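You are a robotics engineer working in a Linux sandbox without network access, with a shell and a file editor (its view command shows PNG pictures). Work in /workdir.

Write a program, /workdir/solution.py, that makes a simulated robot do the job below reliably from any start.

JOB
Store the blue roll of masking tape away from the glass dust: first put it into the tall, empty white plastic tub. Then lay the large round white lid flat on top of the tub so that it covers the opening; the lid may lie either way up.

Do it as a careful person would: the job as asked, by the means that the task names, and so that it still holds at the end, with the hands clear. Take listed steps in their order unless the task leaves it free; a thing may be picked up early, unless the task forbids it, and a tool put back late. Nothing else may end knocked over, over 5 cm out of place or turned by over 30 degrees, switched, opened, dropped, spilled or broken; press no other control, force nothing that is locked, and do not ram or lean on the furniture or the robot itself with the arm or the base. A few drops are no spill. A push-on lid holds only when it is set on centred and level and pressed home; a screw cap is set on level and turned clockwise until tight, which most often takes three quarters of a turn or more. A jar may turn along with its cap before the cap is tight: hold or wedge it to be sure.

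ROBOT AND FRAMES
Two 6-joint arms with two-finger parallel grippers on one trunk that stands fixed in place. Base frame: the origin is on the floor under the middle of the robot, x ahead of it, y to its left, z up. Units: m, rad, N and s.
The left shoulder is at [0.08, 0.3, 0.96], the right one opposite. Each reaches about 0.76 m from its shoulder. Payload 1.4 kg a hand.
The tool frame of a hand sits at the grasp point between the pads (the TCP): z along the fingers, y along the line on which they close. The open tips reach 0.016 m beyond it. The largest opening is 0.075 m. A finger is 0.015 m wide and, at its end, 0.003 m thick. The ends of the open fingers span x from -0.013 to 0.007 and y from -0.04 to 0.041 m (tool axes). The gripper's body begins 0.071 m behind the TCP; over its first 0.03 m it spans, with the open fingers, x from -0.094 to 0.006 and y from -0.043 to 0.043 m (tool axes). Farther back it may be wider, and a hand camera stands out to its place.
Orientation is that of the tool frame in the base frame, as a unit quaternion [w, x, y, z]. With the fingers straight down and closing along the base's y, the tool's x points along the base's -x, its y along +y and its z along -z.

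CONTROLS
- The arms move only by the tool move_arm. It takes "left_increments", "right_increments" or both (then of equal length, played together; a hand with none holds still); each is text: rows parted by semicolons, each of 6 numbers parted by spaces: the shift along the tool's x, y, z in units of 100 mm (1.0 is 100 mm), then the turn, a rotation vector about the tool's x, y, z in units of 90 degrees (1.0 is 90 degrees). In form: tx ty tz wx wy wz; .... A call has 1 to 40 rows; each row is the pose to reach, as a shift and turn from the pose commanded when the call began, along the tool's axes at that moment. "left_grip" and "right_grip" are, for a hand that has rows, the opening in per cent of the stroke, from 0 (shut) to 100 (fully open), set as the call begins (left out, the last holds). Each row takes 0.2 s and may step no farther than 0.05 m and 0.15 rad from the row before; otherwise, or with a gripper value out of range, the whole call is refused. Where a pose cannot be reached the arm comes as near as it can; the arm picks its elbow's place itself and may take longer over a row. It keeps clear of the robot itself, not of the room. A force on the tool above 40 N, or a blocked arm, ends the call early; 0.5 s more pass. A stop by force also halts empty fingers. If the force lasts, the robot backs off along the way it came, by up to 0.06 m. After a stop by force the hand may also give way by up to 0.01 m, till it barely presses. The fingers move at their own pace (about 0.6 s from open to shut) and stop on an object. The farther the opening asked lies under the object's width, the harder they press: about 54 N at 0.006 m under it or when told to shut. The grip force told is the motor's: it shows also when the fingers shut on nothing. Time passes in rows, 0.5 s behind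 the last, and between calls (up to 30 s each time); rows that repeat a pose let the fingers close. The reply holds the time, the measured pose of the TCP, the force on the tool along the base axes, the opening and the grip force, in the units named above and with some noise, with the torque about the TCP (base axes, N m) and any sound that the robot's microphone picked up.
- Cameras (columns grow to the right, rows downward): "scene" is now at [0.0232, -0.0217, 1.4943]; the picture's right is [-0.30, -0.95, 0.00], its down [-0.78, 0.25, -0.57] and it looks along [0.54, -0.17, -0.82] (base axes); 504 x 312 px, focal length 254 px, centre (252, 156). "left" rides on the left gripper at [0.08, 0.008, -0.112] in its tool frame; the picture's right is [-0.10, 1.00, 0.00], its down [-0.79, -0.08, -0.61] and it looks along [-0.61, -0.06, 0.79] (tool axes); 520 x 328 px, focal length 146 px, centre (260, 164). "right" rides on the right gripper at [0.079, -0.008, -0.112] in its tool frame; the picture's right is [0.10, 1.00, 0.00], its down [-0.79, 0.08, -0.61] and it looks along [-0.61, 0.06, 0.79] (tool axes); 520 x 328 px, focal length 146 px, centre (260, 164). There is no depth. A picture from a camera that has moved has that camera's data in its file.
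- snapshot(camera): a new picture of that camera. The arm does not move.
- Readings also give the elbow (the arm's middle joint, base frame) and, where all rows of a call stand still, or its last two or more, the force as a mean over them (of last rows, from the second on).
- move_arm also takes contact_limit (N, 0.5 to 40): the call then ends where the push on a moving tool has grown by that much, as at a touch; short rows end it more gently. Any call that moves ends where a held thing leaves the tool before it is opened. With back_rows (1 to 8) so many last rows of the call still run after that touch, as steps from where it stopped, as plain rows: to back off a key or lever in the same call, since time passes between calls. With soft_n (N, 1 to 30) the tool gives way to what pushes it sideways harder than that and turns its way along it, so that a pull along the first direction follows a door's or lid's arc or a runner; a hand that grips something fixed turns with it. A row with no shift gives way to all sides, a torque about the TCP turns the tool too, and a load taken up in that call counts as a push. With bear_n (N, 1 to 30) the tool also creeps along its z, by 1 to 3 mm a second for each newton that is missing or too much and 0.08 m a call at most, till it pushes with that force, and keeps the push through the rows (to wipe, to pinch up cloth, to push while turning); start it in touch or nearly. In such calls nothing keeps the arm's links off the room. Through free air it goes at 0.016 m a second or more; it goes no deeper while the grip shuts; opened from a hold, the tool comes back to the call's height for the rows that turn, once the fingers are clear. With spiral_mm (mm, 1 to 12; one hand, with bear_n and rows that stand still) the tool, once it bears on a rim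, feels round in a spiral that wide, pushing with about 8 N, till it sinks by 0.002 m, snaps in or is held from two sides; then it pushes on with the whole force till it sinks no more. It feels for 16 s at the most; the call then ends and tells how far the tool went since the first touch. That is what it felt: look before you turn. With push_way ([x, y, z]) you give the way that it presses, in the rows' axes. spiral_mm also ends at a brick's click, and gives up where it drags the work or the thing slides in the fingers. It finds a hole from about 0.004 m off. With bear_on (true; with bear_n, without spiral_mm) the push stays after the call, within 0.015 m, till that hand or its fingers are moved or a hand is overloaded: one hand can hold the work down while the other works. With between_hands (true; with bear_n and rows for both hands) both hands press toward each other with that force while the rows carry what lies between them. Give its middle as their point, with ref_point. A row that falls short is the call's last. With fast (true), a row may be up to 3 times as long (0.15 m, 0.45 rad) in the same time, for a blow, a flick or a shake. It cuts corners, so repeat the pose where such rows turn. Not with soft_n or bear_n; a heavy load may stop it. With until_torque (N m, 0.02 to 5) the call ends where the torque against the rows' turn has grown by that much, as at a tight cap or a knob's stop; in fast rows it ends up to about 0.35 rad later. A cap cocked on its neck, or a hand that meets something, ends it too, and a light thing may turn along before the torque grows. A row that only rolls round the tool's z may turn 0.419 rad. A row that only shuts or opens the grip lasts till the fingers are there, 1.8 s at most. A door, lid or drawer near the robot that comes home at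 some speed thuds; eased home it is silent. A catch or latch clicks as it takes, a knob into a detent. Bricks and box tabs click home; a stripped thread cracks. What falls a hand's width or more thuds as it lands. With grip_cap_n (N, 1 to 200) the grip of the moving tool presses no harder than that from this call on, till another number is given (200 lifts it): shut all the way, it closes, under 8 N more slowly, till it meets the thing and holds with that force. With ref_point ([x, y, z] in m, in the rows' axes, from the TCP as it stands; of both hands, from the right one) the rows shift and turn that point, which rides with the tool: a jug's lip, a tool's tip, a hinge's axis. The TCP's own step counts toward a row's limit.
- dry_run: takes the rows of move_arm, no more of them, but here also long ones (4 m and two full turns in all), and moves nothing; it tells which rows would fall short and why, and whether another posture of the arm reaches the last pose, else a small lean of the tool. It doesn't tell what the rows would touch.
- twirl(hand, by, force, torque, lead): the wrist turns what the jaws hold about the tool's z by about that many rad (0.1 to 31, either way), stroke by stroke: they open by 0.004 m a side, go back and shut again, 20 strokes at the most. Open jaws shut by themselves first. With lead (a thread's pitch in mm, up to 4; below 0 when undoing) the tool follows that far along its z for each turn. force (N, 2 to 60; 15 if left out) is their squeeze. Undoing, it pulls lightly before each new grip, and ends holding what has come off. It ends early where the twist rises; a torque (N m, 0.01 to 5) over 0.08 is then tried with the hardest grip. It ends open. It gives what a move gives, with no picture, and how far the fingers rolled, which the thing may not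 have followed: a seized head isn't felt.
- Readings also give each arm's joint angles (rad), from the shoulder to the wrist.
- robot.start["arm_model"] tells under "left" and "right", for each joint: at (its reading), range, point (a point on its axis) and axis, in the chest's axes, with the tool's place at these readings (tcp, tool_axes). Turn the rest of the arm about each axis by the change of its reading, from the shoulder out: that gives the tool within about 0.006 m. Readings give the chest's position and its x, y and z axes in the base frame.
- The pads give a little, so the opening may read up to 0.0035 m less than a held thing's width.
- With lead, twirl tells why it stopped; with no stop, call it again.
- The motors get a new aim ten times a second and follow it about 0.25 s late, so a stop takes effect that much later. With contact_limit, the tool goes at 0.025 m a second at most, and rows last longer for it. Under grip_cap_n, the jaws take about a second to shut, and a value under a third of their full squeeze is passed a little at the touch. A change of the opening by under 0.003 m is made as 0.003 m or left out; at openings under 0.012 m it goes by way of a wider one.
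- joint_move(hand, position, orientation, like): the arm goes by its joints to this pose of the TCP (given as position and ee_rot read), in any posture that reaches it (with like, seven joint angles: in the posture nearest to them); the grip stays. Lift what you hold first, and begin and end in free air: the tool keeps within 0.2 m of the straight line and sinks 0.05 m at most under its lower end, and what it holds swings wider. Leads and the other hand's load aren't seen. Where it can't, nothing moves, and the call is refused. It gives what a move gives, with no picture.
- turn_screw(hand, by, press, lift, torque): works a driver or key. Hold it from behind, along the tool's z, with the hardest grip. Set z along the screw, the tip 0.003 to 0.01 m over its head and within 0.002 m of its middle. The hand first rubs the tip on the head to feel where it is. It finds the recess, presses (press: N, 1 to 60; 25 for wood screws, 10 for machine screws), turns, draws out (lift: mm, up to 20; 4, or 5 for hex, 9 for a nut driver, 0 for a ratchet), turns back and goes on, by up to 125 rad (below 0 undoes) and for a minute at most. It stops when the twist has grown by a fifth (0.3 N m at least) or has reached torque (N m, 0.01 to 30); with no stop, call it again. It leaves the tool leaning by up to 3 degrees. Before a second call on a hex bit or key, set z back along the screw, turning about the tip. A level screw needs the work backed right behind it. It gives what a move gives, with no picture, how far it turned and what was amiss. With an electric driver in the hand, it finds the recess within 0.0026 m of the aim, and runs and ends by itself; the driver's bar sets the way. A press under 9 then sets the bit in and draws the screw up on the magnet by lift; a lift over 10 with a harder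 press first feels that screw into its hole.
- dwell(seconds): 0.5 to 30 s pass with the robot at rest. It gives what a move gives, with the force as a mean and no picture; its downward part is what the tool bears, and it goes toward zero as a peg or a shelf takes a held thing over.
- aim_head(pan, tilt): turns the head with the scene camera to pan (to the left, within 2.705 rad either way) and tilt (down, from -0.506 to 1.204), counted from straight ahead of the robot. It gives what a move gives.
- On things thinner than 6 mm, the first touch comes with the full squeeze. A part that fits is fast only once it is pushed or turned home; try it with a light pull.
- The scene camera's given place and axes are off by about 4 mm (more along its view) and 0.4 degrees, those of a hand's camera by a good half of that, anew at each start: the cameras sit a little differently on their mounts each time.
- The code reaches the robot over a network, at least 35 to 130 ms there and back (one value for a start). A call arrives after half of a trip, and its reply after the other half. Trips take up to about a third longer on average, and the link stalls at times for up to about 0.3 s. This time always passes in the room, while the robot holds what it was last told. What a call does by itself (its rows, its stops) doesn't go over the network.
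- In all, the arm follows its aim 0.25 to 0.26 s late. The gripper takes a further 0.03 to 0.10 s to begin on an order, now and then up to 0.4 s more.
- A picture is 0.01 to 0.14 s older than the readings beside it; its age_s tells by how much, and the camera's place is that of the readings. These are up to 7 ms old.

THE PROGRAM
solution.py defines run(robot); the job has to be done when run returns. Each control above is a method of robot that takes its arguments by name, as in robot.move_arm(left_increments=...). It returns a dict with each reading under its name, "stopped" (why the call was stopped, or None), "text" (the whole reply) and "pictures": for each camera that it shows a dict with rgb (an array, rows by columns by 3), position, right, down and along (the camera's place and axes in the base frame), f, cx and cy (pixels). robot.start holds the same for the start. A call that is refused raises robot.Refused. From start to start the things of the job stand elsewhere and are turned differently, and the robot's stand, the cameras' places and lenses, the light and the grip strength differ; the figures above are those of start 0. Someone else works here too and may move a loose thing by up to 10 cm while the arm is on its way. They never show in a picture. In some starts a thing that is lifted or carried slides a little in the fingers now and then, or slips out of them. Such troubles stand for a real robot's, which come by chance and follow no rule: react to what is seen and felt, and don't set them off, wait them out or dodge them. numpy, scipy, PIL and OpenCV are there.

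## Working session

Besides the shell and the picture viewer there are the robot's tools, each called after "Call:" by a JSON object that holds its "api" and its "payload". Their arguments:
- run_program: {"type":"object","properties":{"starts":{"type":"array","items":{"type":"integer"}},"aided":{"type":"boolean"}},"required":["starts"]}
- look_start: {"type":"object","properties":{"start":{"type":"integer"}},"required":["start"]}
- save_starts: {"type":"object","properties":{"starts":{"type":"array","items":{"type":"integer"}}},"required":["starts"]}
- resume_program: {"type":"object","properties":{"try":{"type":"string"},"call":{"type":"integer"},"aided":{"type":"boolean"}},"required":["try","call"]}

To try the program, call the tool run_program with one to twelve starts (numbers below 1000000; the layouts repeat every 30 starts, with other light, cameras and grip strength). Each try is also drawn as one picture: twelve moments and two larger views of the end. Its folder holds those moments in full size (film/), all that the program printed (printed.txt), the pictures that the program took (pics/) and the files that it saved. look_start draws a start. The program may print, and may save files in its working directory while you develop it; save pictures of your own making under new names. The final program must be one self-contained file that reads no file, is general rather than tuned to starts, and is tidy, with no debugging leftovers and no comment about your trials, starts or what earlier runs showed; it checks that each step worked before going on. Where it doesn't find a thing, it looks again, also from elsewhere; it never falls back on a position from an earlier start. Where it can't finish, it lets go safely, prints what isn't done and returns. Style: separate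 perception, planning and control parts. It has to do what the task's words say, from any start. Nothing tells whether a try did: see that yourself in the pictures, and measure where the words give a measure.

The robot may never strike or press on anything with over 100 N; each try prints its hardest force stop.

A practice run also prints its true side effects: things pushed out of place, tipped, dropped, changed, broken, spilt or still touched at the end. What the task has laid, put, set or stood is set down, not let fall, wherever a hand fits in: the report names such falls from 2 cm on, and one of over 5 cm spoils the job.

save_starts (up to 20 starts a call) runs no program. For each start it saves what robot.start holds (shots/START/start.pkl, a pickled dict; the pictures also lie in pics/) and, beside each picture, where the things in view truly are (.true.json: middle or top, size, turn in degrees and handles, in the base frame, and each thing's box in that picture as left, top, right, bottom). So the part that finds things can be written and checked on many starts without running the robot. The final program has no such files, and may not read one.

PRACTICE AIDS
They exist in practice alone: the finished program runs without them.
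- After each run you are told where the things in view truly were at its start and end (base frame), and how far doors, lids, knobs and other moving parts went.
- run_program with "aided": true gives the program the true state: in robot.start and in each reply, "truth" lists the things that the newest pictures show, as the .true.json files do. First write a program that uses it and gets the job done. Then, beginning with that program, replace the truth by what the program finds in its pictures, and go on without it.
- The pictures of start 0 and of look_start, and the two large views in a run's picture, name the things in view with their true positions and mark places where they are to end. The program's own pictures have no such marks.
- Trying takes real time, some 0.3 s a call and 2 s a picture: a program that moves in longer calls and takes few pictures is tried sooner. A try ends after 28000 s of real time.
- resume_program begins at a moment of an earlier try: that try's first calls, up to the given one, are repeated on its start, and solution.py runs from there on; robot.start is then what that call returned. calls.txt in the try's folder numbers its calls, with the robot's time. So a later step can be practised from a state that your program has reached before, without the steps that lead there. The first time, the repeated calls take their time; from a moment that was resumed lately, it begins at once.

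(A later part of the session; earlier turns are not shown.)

View /workdir/pics/m.png

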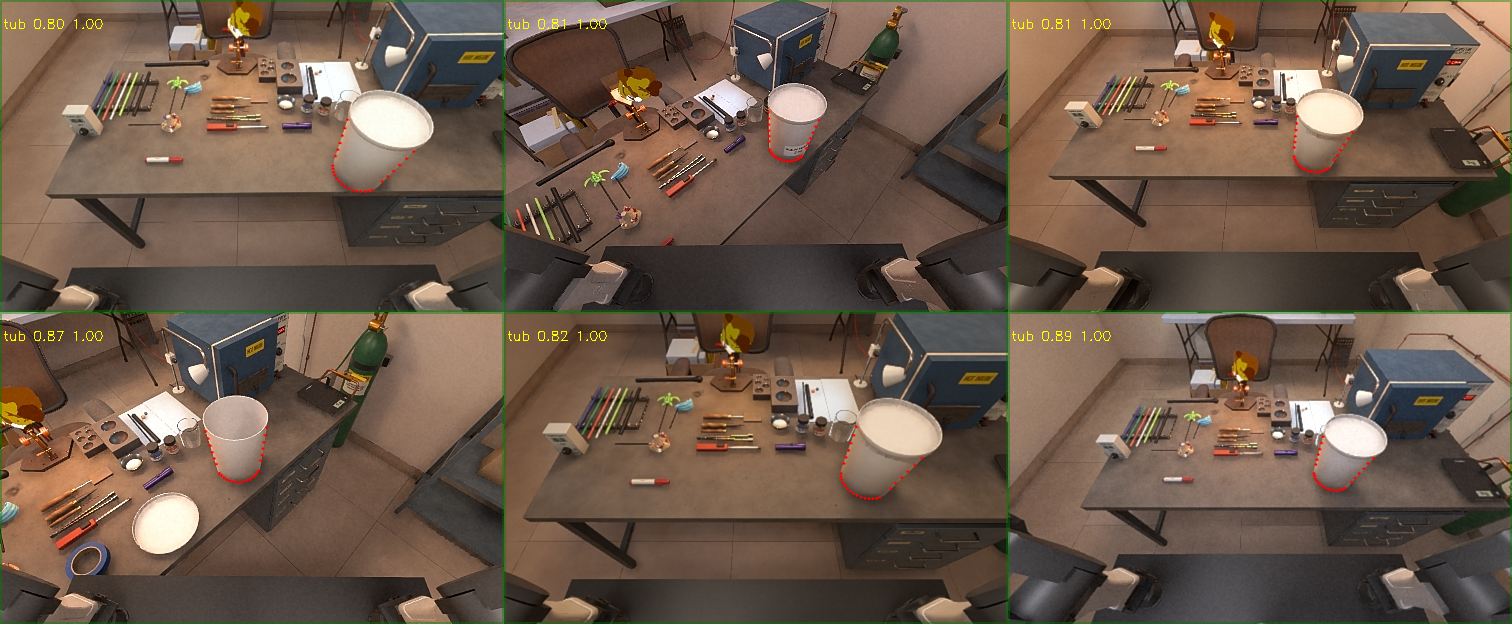

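```bash
cd /workdir/dev && wc -l p_*.py && cat p_head.py p_see.py
```

```text
  139 p_ctl.py
   85 p_dbg.py
  106 p_head.py
  269 p_job.py
  403 p_plan.py
  291 p_see.py
 1293 total
"""Put the roll of masking tape into the tub, then lay the lid flat on the tub.

Parts: geometry, perception (rings of known size in pictures), planning (arm model, holds,
ways), control (moves and looks) and the job itself.
"""
from dataclasses import dataclass, replace
from itertools import product

import cv2
import numpy as np
from scipy.optimize import least_squares
from scipy.spatial import cKDTree
from scipy.spatial.transform import Rotation

# Sizes of the things, in m.
BENCH_Z = 0.74
TAPE_R, TAPE_CORE_R, TAPE_HOLE_R, TAPE_H = 0.056, 0.0405, 0.038, 0.025
LID_R, LID_WALL, LID_H = 0.106, 0.002, 0.018
TUB_R, TUB_FOOT_R, TUB_WALL, TUB_H = 0.1, 0.083, 0.003, 0.25
RIM_Z = BENCH_Z + TUB_H
PLATE_X, PLATE_Y, PLATE_Z = 0.165, 0.425, 0.885     # front, sides and top of the plate that bears the arms


class Setback(Exception):
    """A step did not work out; the job may try it again."""


# ---------------------------------------------------------------------------- geometry

UP = np.array([0.0, 0.0, 1.0])
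FINGERS_DOWN = np.diag([-1.0, 1.0, -1.0])


def turn(vector):
    """Rotation matrix (or matrices) of a rotation vector."""
    return Rotation.from_rotvec(vector).as_matrix()


def turn_vector(matrix):
    return Rotation.from_matrix(matrix).as_rotvec()


def unit(v):
    return v / np.maximum(np.linalg.norm(v, axis=-1, keepdims=True), 1e-12)


def turn_onto(a, b):
    """The smallest rotation that takes direction a to direction b."""
    axis = np.cross(a, b)
    return turn(unit(axis) * np.arctan2(np.linalg.norm(axis), a @ b))


def at_height(point, z):
    return point * [1, 1, 0] + z * UP


def flat_distance(a, b):
    return np.hypot(a[..., 0] - b[..., 0], a[..., 1] - b[..., 1])


def short_of(wanted, value):
    return np.maximum(0.0, wanted - value)


@dataclass
class Pose:
    """A place and orientation of the tool, or a stack of them."""
    p: np.ndarray
    R: np.ndarray

    def __getitem__(self, index):
        return Pose(self.p[index], self.R[index])

    def shifted(self, by):
        return Pose(self.p + by, self.R)

    def turned(self, by):
        return Pose(self.p, by @ self.R)

    def place(self, points):
        """Points of the tool frame in the base frame."""
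        return self.p[..., None, :] + points @ np.swapaxes(self.R, -1, -2)


@dataclass
class Ring:
    """Place of a round thing: its middle (of the tub: the rim's middle) and its axis."""
    centre: np.ndarray
    axis: np.ndarray

    def seen_from(self, pose):
        return Ring(pose.R.T @ (self.centre - pose.p), pose.R.T @ self.axis)

    def carried_by(self, pose):
        return Ring(pose.p + pose.R @ self.centre, pose.R @ self.axis)

    def lean(self):
        return float(np.arccos(min(1.0, abs(self.axis[2]))))

    def circle(self, radius, height=0.0, count=36):
        first = unit(np.cross(self.axis, np.eye(3)[np.abs(self.axis).argmin()]))
        angles = np.linspace(0, 2 * np.pi, count, endpoint=False)[:, None]
        radial = np.cos(angles) * first + np.sin(angles) * np.cross(self.axis, first)
        return self.centre + radius * radial + height * self.axis



# -------------------------------------------------------------------------- perception

class View:
    """A picture with its camera, and its edges in brightness and in blueness."""
    BINS = 16

    def __init__(self, picture, hidden=None):
        self.rgb = np.asarray(picture["rgb"], np.float32)
        self.position = np.asarray(picture["position"], float)
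        self.axes = Rotation.from_matrix(
            np.array([picture["right"], picture["down"], picture["along"]], float).T).as_matrix()
        self.focal = picture["f"]
        self.middle = np.array([picture["cx"], picture["cy"]]) - 0.5
        self.hidden = np.zeros(self.rgb.shape[:2], bool)
        self.hidden[:2] = self.hidden[-2:] = self.hidden[:, :2] = self.hidden[:, -2:] = True
        smooth = cv2.GaussianBlur(self.rgb, (0, 0), 0.6)
        other = smooth[..., :2].mean(axis=2)
        self.channel = {"light": np.log(smooth.mean(axis=2) + 25),
                        "blue": 2 * (smooth[..., 2] - other) / (smooth[..., 2] + other + 50)}
        self.edge_maps = {}

    def project(self, points):
        """Pixels of points; what lies behind the camera lands outside the picture."""
        local = (points - self.position) @ self.axes
        depth = local[..., 2:]
        pixels = self.middle + self.focal * local[..., :2] / np.maximum(depth, 1e-3)
        return np.where(depth > 0.01, pixels, -1e4)

    def hide(self, points, margin=2):
        """Leave out the part of the picture that the convex hull of these points covers."""
        pixels = self.project(points)
        pixels = pixels[pixels[:, 0] > -1e4]
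        if len(pixels) > 2:
            hull = cv2.convexHull(np.round(pixels).astype(np.int32))
            mask = cv2.fillConvexPoly(np.zeros(self.hidden.shape, np.uint8), hull, 1)
            self.hidden |= cv2.dilate(mask, np.ones((2 * margin + 1,) * 2, np.uint8)) > 0

    def cells(self, pixels):
        """Row and column of the nearest pixel; the border stands in for all outside."""
        rows, columns = self.hidden.shape
        return (np.clip(pixels[..., 1] + 0.5, 0, rows - 1).astype(int),
                np.clip(pixels[..., 0] + 0.5, 0, columns - 1).astype(int))

    def sample(self, channel, pixels):
        grid = np.asarray(pixels, np.float32).reshape(-1, pixels.shape[-2], 2)
        return cv2.remap(self.channel[channel], grid, None, cv2.INTER_CUBIC,
                         borderMode=cv2.BORDER_REPLICATE).reshape(pixels.shape[:-1])

    def edge_distances(self, channel):
        """For each direction, every pixel's distance to an edge that falls off that way."""
        if channel not in self.edge_maps:
            dx, dy = (cv2.Sobel(self.channel[channel], cv2.CV_32F, *d) / 8 for d in ((1, 0), (0, 1)))
            least = EDGE_SLOPE[channel] * 4000
            edges = cv2.Canny((dx * 4000).astype(np.int16), (dy * 4000).astype(np.int16),
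                              least, 1.5 * least, L2gradient=True) > 0
            direction = np.arctan2(-dy, -dx) * self.BINS / (2 * np.pi)
            maps = []
            for k in range(self.BINS):
                off = np.abs((direction - k + self.BINS / 2) % self.BINS - self.BINS / 2)
                maps.append(cv2.distanceTransform((~(edges & (off < 1))).astype(np.uint8), cv2.DIST_L2, 5))
            self.edge_maps[channel] = np.array(maps)
        return self.edge_maps[channel]


EDGE_SLOPE = {"light": 0.018, "blue": 0.04}


@dataclass
class Edge:
    """A circular edge of a thing, across which the channel falls towards (outward, upward)."""
    radius: float
    height: float
    outward: float
    upward: float
    shows: object


@dataclass
class Shape:
    name: str
    channel: str
    radius: float
    height: float
    edges: list
    wall: tuple = ()    # radius and height of its lower and upper end, where its flanks show well


# An edge shows or not by the camera's place: beyond it along the radius, above it along the axis.
TAPE = Shape("tape", "blue", TAPE_R, TAPE_H, [
    Edge(TAPE_R, TAPE_H / 2, 1, 1, lambda beyond, above: (beyond > 0) != (above > 0)),
    Edge(TAPE_R, -TAPE_H / 2, 1, -1, lambda beyond, above: (beyond > 0) != (above < 0)),
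    Edge(TAPE_CORE_R, TAPE_H / 2, -1, 0, lambda beyond, above: above > 0.015),
    Edge(TAPE_CORE_R, -TAPE_H / 2, -1, 0, lambda beyond, above: above < -0.015),
], ((TAPE_R, -TAPE_H / 2), (TAPE_R, TAPE_H / 2)))
LID = Shape("lid", "light", LID_R, LID_H, [
    Edge(LID_R, LID_H / 2, 1, 0, lambda beyond, above: above > 0.005),
    Edge(LID_R, -LID_H / 2, 1, -1, lambda beyond, above: (above > 0.02) & (beyond > 0.3 * above)),
    Edge(LID_R - LID_WALL, LID_WALL - LID_H / 2, 1, 1, lambda beyond, above: (above > 0.02) & (beyond < -0.4 * above)),
])
TUB = Shape("tub", "light", TUB_R, 0.0, [
    Edge(TUB_R, 0, 1, 0, lambda beyond, above: above > 0.005),
    Edge(TUB_R - TUB_WALL, 0, -1, 0, lambda beyond, above: above > 0.005),
])
TUB_BODY = Shape("tub", "light", TUB_R, 0.0, [
    Edge(TUB_FOOT_R, -TUB_H, 1, -1, lambda beyond, above: beyond > 0.2 * above),
], ((TUB_FOOT_R, -TUB_H), (TUB_R, 0.0)))


def circular_edges(view, shape, centres, axes, count):
    """For each edge: its points, the directions along it and of the fall across it, and which points show."""
    first = unit(np.cross(axes, view.axes[:, 0] + 0.3 * view.axes[:, 1]))
    second = np.cross(axes, first)
    angles = np.linspace(0, 2 * np.pi, count, endpoint=False)[:, None]
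    radial = np.cos(angles) * first + np.sin(angles) * second
    along = np.cos(angles) * second - np.sin(angles) * first
    for edge in shape.edges:
        points = centres + edge.radius * radial + edge.height * axes
        sight = view.position - points
        yield (points, along, edge.outward * radial + edge.upward * axes,
               edge.shows((sight * radial).sum(-1), (sight * axes).sum(-1)))


def flanks(view, shape, centres, axes, count):
    """The same for the two straight lines along which the view grazes the outer wall."""
    (low_radius, low), (high_radius, high) = shape.wall
    taper = (high_radius - low_radius) / (high - low)
    sight = view.position - centres
    across = np.cross(axes, sight)
    near = np.minimum(1, (low_radius + taper * ((sight * axes).sum(-1, keepdims=True) - low))
                      / np.linalg.norm(across, axis=-1, keepdims=True))
    rises = np.linspace(0.15, 0.85, count // 6)[:, None] * (high - low)
    for side in (-1, 1):
        radial = near * np.cross(unit(across), axes) + side * np.sqrt(1 - near ** 2) * unit(across)
        along = axes + taper * radial
        points = centres + low_radius * radial + low * axes + rises * along
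        yield points, along, radial, np.broadcast_to(near[..., 0] < 0.8, points.shape[:-1])


def outline(view, shape, centres, axes, count):
    """Edge pixels of the shape at many places, the directions of the fall across them, and which show."""
    place = view, shape, centres[:, None], axes[:, None], count
    parts = []
    for points, along, falling, shows in [*circular_edges(*place), *(flanks(*place) if shape.wall else [])]:
        pixels = view.project(points)
        normal = unit(view.project(points + 1e-4 * along) - pixels)[..., ::-1] * [1, -1]
        normal *= np.sign((normal * (view.project(points + 1e-4 * falling) - pixels)).sum(-1, keepdims=True))
        parts.append((pixels, normal, shows))
    return [np.concatenate(part, axis=1) for part in zip(*parts)]


def match(view, shape, centres, axes, reach, count=32):
    """For each place, how much of the outline has a fitting edge within reach (pixels)."""
    pixels, normal, shows = outline(view, shape, centres, axes, count)
    rows, columns = view.cells(pixels)
    bins = np.round(np.arctan2(normal[..., 1], normal[..., 0]) * view.BINS / (2 * np.pi)).astype(int)
    distance = view.edge_distances(shape.channel)[bins % view.BINS, rows, columns]
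    seen = shows & ~view.hidden[rows, columns]
    hits = np.maximum(0, 1 - (distance / reach) ** 2) * seen
    return hits.sum(1) / (0.8 * seen.sum(1) + 0.2 * shows.sum(1) + 1)


@dataclass
class Sighting:
    ring: Ring
    agreement: float   # share of the outline in view that lies on an edge
    in_view: float     # share of the outline that is in view

    @property
    def score(self):
        return self.agreement * self.in_view / (0.8 * self.in_view + 0.2)


def edge_offsets(view, channel, pixels, normal, reach):
    """Distance along each normal to the steepest fall nearby, and whether there is one."""
    steps = np.arange(-reach - 0.5, reach + 0.51, 0.5)
    profile = view.sample(channel, pixels[:, None] + steps[:, None] * normal[:, None])
    fall, places = profile[:, :-2] - profile[:, 2:], steps[1:-1]
    best = np.argmax(np.sqrt(np.maximum(fall, 0)) * np.exp(-0.5 * (places / reach) ** 2), axis=1)
    inner = np.clip(best, 1, len(places) - 2)
    before, peak, after = (fall[np.arange(len(best)), inner + k] for k in (-1, 0, 1))
    vertex = np.clip(0.5 * (before - after) / np.minimum(before - 2 * peak + after, -1e-6), -2, 2)
    return places[inner] + 0.5 * vertex, (peak > EDGE_SLOPE[channel]) & (best == inner)


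def refine(view, shape, ring, expected, spread, count=96):
    """Fit the outline to the edges. spread: how far (x, y, z, lean) may be from what is expected."""
    sway = unit(np.cross(expected.axis, view.axes[:, 0] + 0.3 * view.axes[:, 1]))
    sway = np.array([sway, np.cross(expected.axis, sway)])
    scale = np.array([*spread, spread[3]])
    state = np.r_[ring.centre - expected.centre, sway @ ring.axis / abs(ring.axis @ expected.axis)]
    nudges = np.vstack([np.zeros(5), 1e-4 * np.eye(5)])
    for reach in (4, 3, 2.5, 2, 2, 2):
        states = state + nudges
        pixels, normal, shows = outline(view, shape, expected.centre + states[:, :3],
                                        unit(expected.axis + states[:, 3:] @ sway), count)
        seen = shows[0] & ~view.hidden[view.cells(pixels[0])]
        if seen.sum() < 12:
            return Sighting(ring, 0.0, 0.0)
        pixels, normal = pixels[:, seen], normal[0, seen]
        offset, found = edge_offsets(view, shape.channel, pixels[0], normal, reach)
        slopes = ((pixels[1:] - pixels[0]) * normal).sum(-1).T / 1e-4
        step = np.zeros(5)
        for width in (reach, 0.5 * reach, 0.35 * reach):
            weight = found / (1 + ((offset - slopes @ step) / width) ** 2)
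            step = np.linalg.solve(slopes.T * weight @ slopes + np.diag(scale ** -2.0),
                                   slopes.T * weight @ offset - state / scale ** 2)
        state = state + step
    agreement = np.mean(found * np.exp(-0.5 * ((offset - slopes @ step) / 1.0) ** 2))
    return Sighting(Ring(expected.centre + state[:3], unit(expected.axis + state[3:] @ sway)),
                    float(agreement), seen.sum() / shows[0].sum())


def best_places(scores, centres, count, apart):
    """Indices of the best scores whose places lie apart from each other."""
    scores, chosen = scores.copy(), []
    while len(chosen) < count and scores.max() > 0:
        chosen.append(int(scores.argmax()))
        scores[np.linalg.norm(centres - centres[chosen[-1]], axis=1) < apart] = 0
    return chosen


def search_near(view, shape, expected, pivot, shift, swing):
    """Find a thing that may be shifted from where it is expected and swung about a pivot."""
    random = np.random.default_rng(0)
    turns = turn(random.normal(0, swing, (2500, 3)))
    centres = pivot + turns @ (expected.centre - pivot) + random.normal(0, shift, (len(turns), 3))
    axes = turns @ expected.axis
    for reach, keep in ((9, 60), (5, 40)):
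        best = np.argsort(-match(view, shape, centres, axes, reach))[:keep].repeat(25)
        turns = turn(random.normal(0, 0.003 * reach, (len(best), 3)))
        centres = centres[best] + random.normal(0, 0.0004 * reach, (len(best), 3))
        axes = np.einsum("nij,nj->ni", turns, axes[best])
    loose = 2 * shift + swing * np.linalg.norm(expected.centre - pivot)
    fits = [refine(view, shape, Ring(centres[k], axes[k]), expected, (loose, loose, loose, 1.5 * swing))
            for k in best_places(match(view, shape, centres, axes, 3), centres, 6, 0.004)]
    return max(fits, key=lambda fit: fit.score, default=Sighting(expected, 0.0, 0.0))


def search_level(view, shape, z, low, high):
    """Sightings of a thing that lies level at height z between two corners, the best first."""
    x, y = np.meshgrid(np.arange(low[0], high[0], 0.008), np.arange(low[1], high[1], 0.008))
    centres = np.stack([x.ravel(), y.ravel(), np.full(x.size, z)], axis=1)
    scores = np.concatenate([match(view, shape, part, np.tile(UP, (len(part), 1)), 3, 24)
                             for part in np.array_split(centres, 1 + len(centres) // 3000)])
    fits = [refine(view, shape, Ring(centres[k], UP), Ring(centres[k], UP), (0.05, 0.05, 1e-4, 1e-3))
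            for k in best_places(scores, centres, 6, 0.02)]
    return sorted(fits, key=lambda fit: -fit.score)



def has_colour(view, shape, ring):
    """Share of a thing's top that stands out from the picture as it should: as blue, or as light."""
    shares = (0.8, 0.87, 0.94) if shape is TAPE else (0.3, 0.6, 0.8)
    pixels = view.project(np.vstack([ring.circle(share * shape.radius, shape.height / 2) for share in shares]))
    stands_out = view.sample(shape.channel, pixels) > np.median(view.channel[shape.channel]) + 0.2
    seen = ~view.hidden[view.cells(pixels)]
    return (stands_out & seen).sum() / (seen.sum() + 1)


def find_level(view, shape, z, near=(0.45, 0.0), within=(0.42, 0.75)):
    """The middle of a thing that lies level with its middle at height z, or None."""
    rated = [(fit.score * has_colour(view, shape, fit.ring), fit.ring.centre)
             for fit in search_level(view, shape, z, np.subtract(near, within), np.add(near, within))]
    rating, centre = max(rated, key=lambda pair: pair[0], default=(0, None))
    return centre if rating > 0.45 else None


def find_near(view, shape, expected, pivot, shift=0.008, swing=0.06):
    """The thing about where it is expected, or None."""
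    fit = search_near(view, shape, expected, pivot, shift, swing)
    return fit.ring if fit.score > 0.5 else None


def find_tub_body(view, near):
    """Where foot and flanks put the middle of the tub's rim, whether it is covered or not; or None."""
    fits = search_level(view, TUB_BODY, RIM_Z, near - 0.11, near + 0.11)
    return fits[0].ring.centre if fits and fits[0].score > 0.5 else None


def blue_share(view, ring, radius):
    """Share of blue in the part of the picture that a disc covers."""
    pixels = view.project(np.vstack([ring.circle(r, count=int(2000 * r)) for r in np.linspace(0.005, radius, 25)]))
    return np.mean(view.sample("blue", pixels) > np.median(view.channel["blue"]) + 0.2)


def clutter(view, places):
    """For places on the bench, how busy the picture is round them: 0 where it is bare, up to 1."""
    light = view.channel["light"]
    slope = np.hypot(cv2.Sobel(light, cv2.CV_32F, 1, 0), cv2.Sobel(light, cv2.CV_32F, 0, 1)) / 8
    return cv2.blur(np.float32(slope > 2 * EDGE_SLOPE["light"]), (5, 5))[view.cells(view.project(places))]
```

```bash
cd /workdir/dev && cat p_job.py
```

```text
# --------------------------------------------------------------------------------- job

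HEAD_ANGLES = [(0.0, 0.95), (0.5, 1.0), (-0.5, 1.0)]
LID_ON_TUB_Z = RIM_Z + LID_H / 2
LID_CENTRED = 0.004     # the lid is set again while it lies farther off the tub's middle
LID_COVERS = LID_R - (TUB_R - TUB_WALL) - 0.001
TRIES = 8


class Job:
    def __init__(self, robot):
        self.rig = Rig(robot)
        self.hands = self.rig.hands
        self.tub = None         # middle of its rim, as the head camera sees it
        self.body_to_rim = np.zeros(3)      # by this the head camera sees the rim off from the tub's body
        self.plan = None        # for the thing in hand
        self.taken_at = None    # middle of that thing when its holder took it

    # Looking.

    def overviews(self):
        """Pictures of the bench: from the head in several directions, then from the free hands."""
        for pan, tilt in HEAD_ANGLES:
            yield self.rig.head_view(pan, tilt)
        for hand in self.hands.values():
            if not hand.hold:
                hand.follow([hand.arm.drawn_in(-0.3)])
                view = self.rig.view(hand.side)
                hand.follow([hand.arm.drawn_in()])
                yield view

    def search(self, shape, z):
        """The middle of a thing that lies level at this height, and the picture that shows it."""
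        for view in self.overviews():
            if (centre := find_level(view, shape, z)) is not None:
                return centre, view
        return None, None

    def find_tub(self):
        tub, view = self.search(TUB, RIM_Z)
        if tub is None:
            raise Setback("the tub is nowhere to be seen")
        body = find_tub_body(view, tub)
        self.tub, self.body_to_rim = tub, (np.zeros(3) if body is None else tub - body)

    def lid_offset(self):
        """How far the lid lies off the tub's middle, or None if it doesn't lie level on top of it."""
        for view in self.overviews():
            lid = find_level(view, LID, LID_ON_TUB_Z, self.tub[:2], (0.15, 0.15))
            if lid is not None:
                body = find_tub_body(view, self.tub)
                if body is not None and flat_distance(body + self.body_to_rim, self.tub) > 0.002:
                    self.tub = body + self.body_to_rim
                return at_height(lid - self.tub, 0)
            if find_level(view, TUB, RIM_Z) is not None:
                break
        return None

    def sight(self, hand, view, shape, centre, skew):
        """Find a level thing near centre in a hand's picture. Gives its middle and the hand's skew:
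        the turn by which the hand truly differs from its readings, told by the thing's seeming lean."""
        pivot = hand.pose.p
        expected = Ring(pivot + skew.T @ (centre - pivot), skew.T @ UP)
        ring = find_near(view, shape, expected, pivot)
        if ring is None:
            raise Setback(f"the {shape.name} isn't where it was")
        skew = turn_onto(ring.axis, UP)
        return pivot + skew @ (ring.centre - pivot), skew

    def check_hold(self, hand):
        """Measure how the thing sits in the hand. Gives the picture, without the part that the thing covers."""
        view, hold, pose = self.rig.view(hand.side), hand.hold, hand.pose
        ring = find_near(view, hold.shape, hold.ring.carried_by(pose), pose.p, shift=0.004)
        if ring is not None:
            hand.hold = replace(hold, ring=ring.seen_from(pose))
        view.hide(pose.place(hand.hold.points()))
        return view

    # Taking things.

    def take(self, hand, hold, aim):
        """Close in on a thing by sight and grip it; aim is about the pose of the hand then. Gives the skew."""
        centre, way_out, skew = hold.ring.carried_by(aim).centre, aim.R @ hold.way_out, np.eye(3)
        hand.set_opening(hold.opening)
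        hand.travel(hand.arm.near(aim.shifted(0.05 * way_out + 0.06 * UP)), self.tub)
        for back, most_change in ((0.05, 0.05), (0.025, 0.02), (0.008, 0.015)):
            seen, skew = self.sight(hand, self.rig.view(hand.side), hold.shape, centre, skew)
            if np.linalg.norm(seen - centre) > most_change:
                raise Setback(f"the {hold.shape.name} has moved")
            centre = seen
            goal = hold.nearest_pose(centre, aim).turned(skew.T)
            hand.mark_way_out(goal.p + 0.07 * way_out - hand.pose.p)
            hand.slide_to(goal.shifted(back * way_out))
        hand.slide_to(goal, 0.006)
        hand.set_opening(0)
        if not hand.grips(hold):
            raise Setback(f"the {hand.side} hand missed the {hold.shape.name}")
        hand.hold, hand.way_back, self.taken_at = hold, [], centre
        return skew

    def pick_up(self, plan, lift=0.1):
        hand, self.plan = self.hands[plan.pick.side], plan
        skew = self.take(hand, plan.pick.hold, plan.pick.pose)
        hand.slide_to(hand.pose.shifted(lift * UP))
        self.check_hold(hand)
        return skew

    def holder(self):
        return next((hand for hand in self.hands.values() if hand.hold), None)

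    def carrier(self):
        """The hand that is to bring the thing to the tub; the other one passes it on first if it has it."""
        giver, taker = self.holder(), self.hands[self.plan.carrier]
        if giver is not taker:
            give, take = meeting(giver.arm, giver.hold, taker.arm, self.plan.hold, self.taken_at, self.tub)
            giver.travel(give, self.tub)
            self.take(taker, self.plan.hold, taker.arm.pose(take))
            self.let_go(giver, 0.06)
            self.park(giver)
        return taker

    def let_go(self, hand, rise=0.0):
        """Open a little and draw back: straight up by rise, or else the way that the hand came."""
        hold, hand.hold = hand.hold, None
        hand.set_opening(hold.thickness + RELEASE)
        if rise:
            hand.mark_way_out(rise * UP)
        hand.draw_back()

    def park(self, hand):
        if self.tub is None:
            hand.follow([hand.arm.drawn_in()])
        else:
            hand.travel(hand.arm.drawn_in(), self.tub)

    # The steps.

    def clear_view(self):
        for hand in self.hands.values():
            hand.rise()
            self.park(hand)

    def stow_tape(self):
        self.find_tub()
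        if not self.holder():
            tape, view = self.search(TAPE, BENCH_Z + TAPE_H / 2)
            if tape is None:
                hand = min(self.hands.values(), key=lambda h: flat_distance(h.arm.points[0], self.tub))
                hand.travel(over_tub(hand.arm, face_hold(hand.arm), self.tub), self.tub)
                return self.check_tape_in_tub(hand, self.tub, np.eye(3))
            self.pick_up(plan_tape(self.rig.arms, tape, self.tub, lambda places: clutter(view, places)))
        self.lower_into_tub(self.carrier())

    def lower_into_tub(self, hand):
        hand.travel(over_tub(hand.arm, hand.hold, self.tub), self.tub)
        tub, skew = seen_from_above = self.sight(hand, self.check_hold(hand), TUB, self.tub, np.eye(3))
        for down_to in (RIM_Z - 0.04, BENCH_Z):
            path, heights = way_into_tub(hand.arm, hand.posture, hand.hold, tub, skew)
            if heights[-1] > tub[2] - 0.02:
                raise Setback("the hand finds no way into the tub")
            path = path[:1 + np.count_nonzero(heights[1:] > down_to)]
            hand.way_back = [*path[::-1], *hand.way_back]
            hand.follow(path, 0.012)
            if down_to > BENCH_Z:
                tub, skew = self.sight(hand, self.check_hold(hand), TUB, tub, skew)
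        self.let_go(hand)
        self.check_tape_in_tub(hand, *seen_from_above)

    def check_tape_in_tub(self, hand, tub, skew):
        """Look down into the tub, and park the hand."""
        view, pivot = self.rig.view(hand.side), hand.pose.p
        tub, skew = self.sight(hand, view, TUB, tub, skew)
        opening = Ring(pivot + skew.T @ (tub - pivot), skew.T @ UP)
        if blue_share(view, opening, 0.9 * TUB_R) < 0.005:
            raise Setback("the tape isn't seen in the tub")
        self.park(hand)

    def cover_tub(self):
        if self.holder() or self.lid_offset() is None:
            self.find_tub()
            if not self.holder():
                lid, view = self.search(LID, BENCH_Z + LID_H / 2)
                if lid is None:
                    raise Setback("the lid is nowhere to be seen")
                self.pick_up(plan_lid(self.rig.arms, lid, self.tub, lambda places: clutter(view, places)))
            self.lay_on_tub(self.carrier())
        for allowed in (LID_CENTRED, LID_CENTRED, 1.5 * LID_CENTRED):
            off = self.lid_offset()
            if off is None:
                raise Setback("the lid doesn't lie on the tub")
            if np.linalg.norm(off) < allowed:
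                return
            self.centre_lid(off)
        off = self.lid_offset()
        if off is None or np.linalg.norm(off) > LID_COVERS:
            raise Setback("the lid doesn't cover the tub")

    def lay_on_tub(self, hand):
        (costs,), (postures,) = seat_costs(hand.arm, [hand.hold], self.tub)
        aim = hand.arm.pose(postures[costs.argmin()])
        hand.travel(hand.arm.near(lookout(aim, hand.hold)), self.tub)
        tub, skew = self.sight(hand, self.check_hold(hand), TUB, self.tub, np.eye(3))
        self.seat_lid(hand, tub + LID_H / 2 * UP, aim, skew, (0.04, 0.01))

    def centre_lid(self, off):
        """Lift the lid from the tub a little and set it down again, shifted against its offset."""
        lid = at_height(self.tub + off, LID_ON_TUB_Z)
        pick = cheapest(picks(self.rig.arms, LID, lid, self.tub, None), "the lid")
        skew = self.pick_up(Plan(pick, pick.side, pick.hold, pick.cost), lift=0.02)
        self.seat_lid(self.hands[pick.side], self.taken_at - off, pick.pose, skew, [0.008])

    def seat_lid(self, hand, seat, aim, skew, gaps):
        """Lower the held lid level till its middle is at seat, looking at it at each gap, and let go."""
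        for gap in gaps:
            hand.slide_to(hand.hold.nearest_pose(seat + gap * UP, aim).turned(skew.T))
            hand.mark_way_out((0.05 - gap) * UP)
            self.check_hold(hand)
        hand.slide_to(hand.hold.nearest_pose(seat, aim).turned(skew.T), 0.004)
        self.let_go(hand, 0.05)
        self.park(hand)

    # Trying again, and giving up.

    def recover(self):
        """Bring the hands back into free air; they keep what they hold."""
        for hand in sorted(self.hands.values(), key=lambda h: h.hold is not None):
            if not hand.hold and hand.way_back:
                hand.set_opening(max(hand.width, 0.04))
            hand.draw_back()
            self.park(hand)

    def attempt(self, step):
        """Do a step, and after a setback try again from a new look."""
        for count in range(TRIES):
            try:
                if count:
                    self.recover()
                step()
                return True
            except Setback as setback:
                print(f"Setback: {setback}.")
        return False

    def leave_off(self):
        """Set down what is still held, below where it was taken, and park the hands."""
        self.recover()
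        if hand := self.holder():
            on_tub = flat_distance(self.taken_at, self.tub) < TUB_R
            support = at_height(self.taken_at, RIM_Z if on_tub else BENCH_Z)
            way = way_onto_support(hand.arm, hand.hold, support, self.tub)
            hand.travel(way[0], self.tub)
            hand.way_back = list(way[::-1])
            hand.follow(way, 0.012)
            self.let_go(hand)
            self.park(hand)


def run(robot):
    job = Job(robot)
    if not (job.attempt(job.clear_view) and job.attempt(job.stow_tape)):
        job.attempt(job.leave_off)
        print("Not done: the tape is not in the tub, and the lid is not on it.")
    elif not job.attempt(job.cover_tub):
        job.attempt(job.leave_off)
        print("Not done: the tape is in the tub, but the lid does not cover it.")
    else:
        print("Done: the tape is in the tub and the lid covers it.")
```

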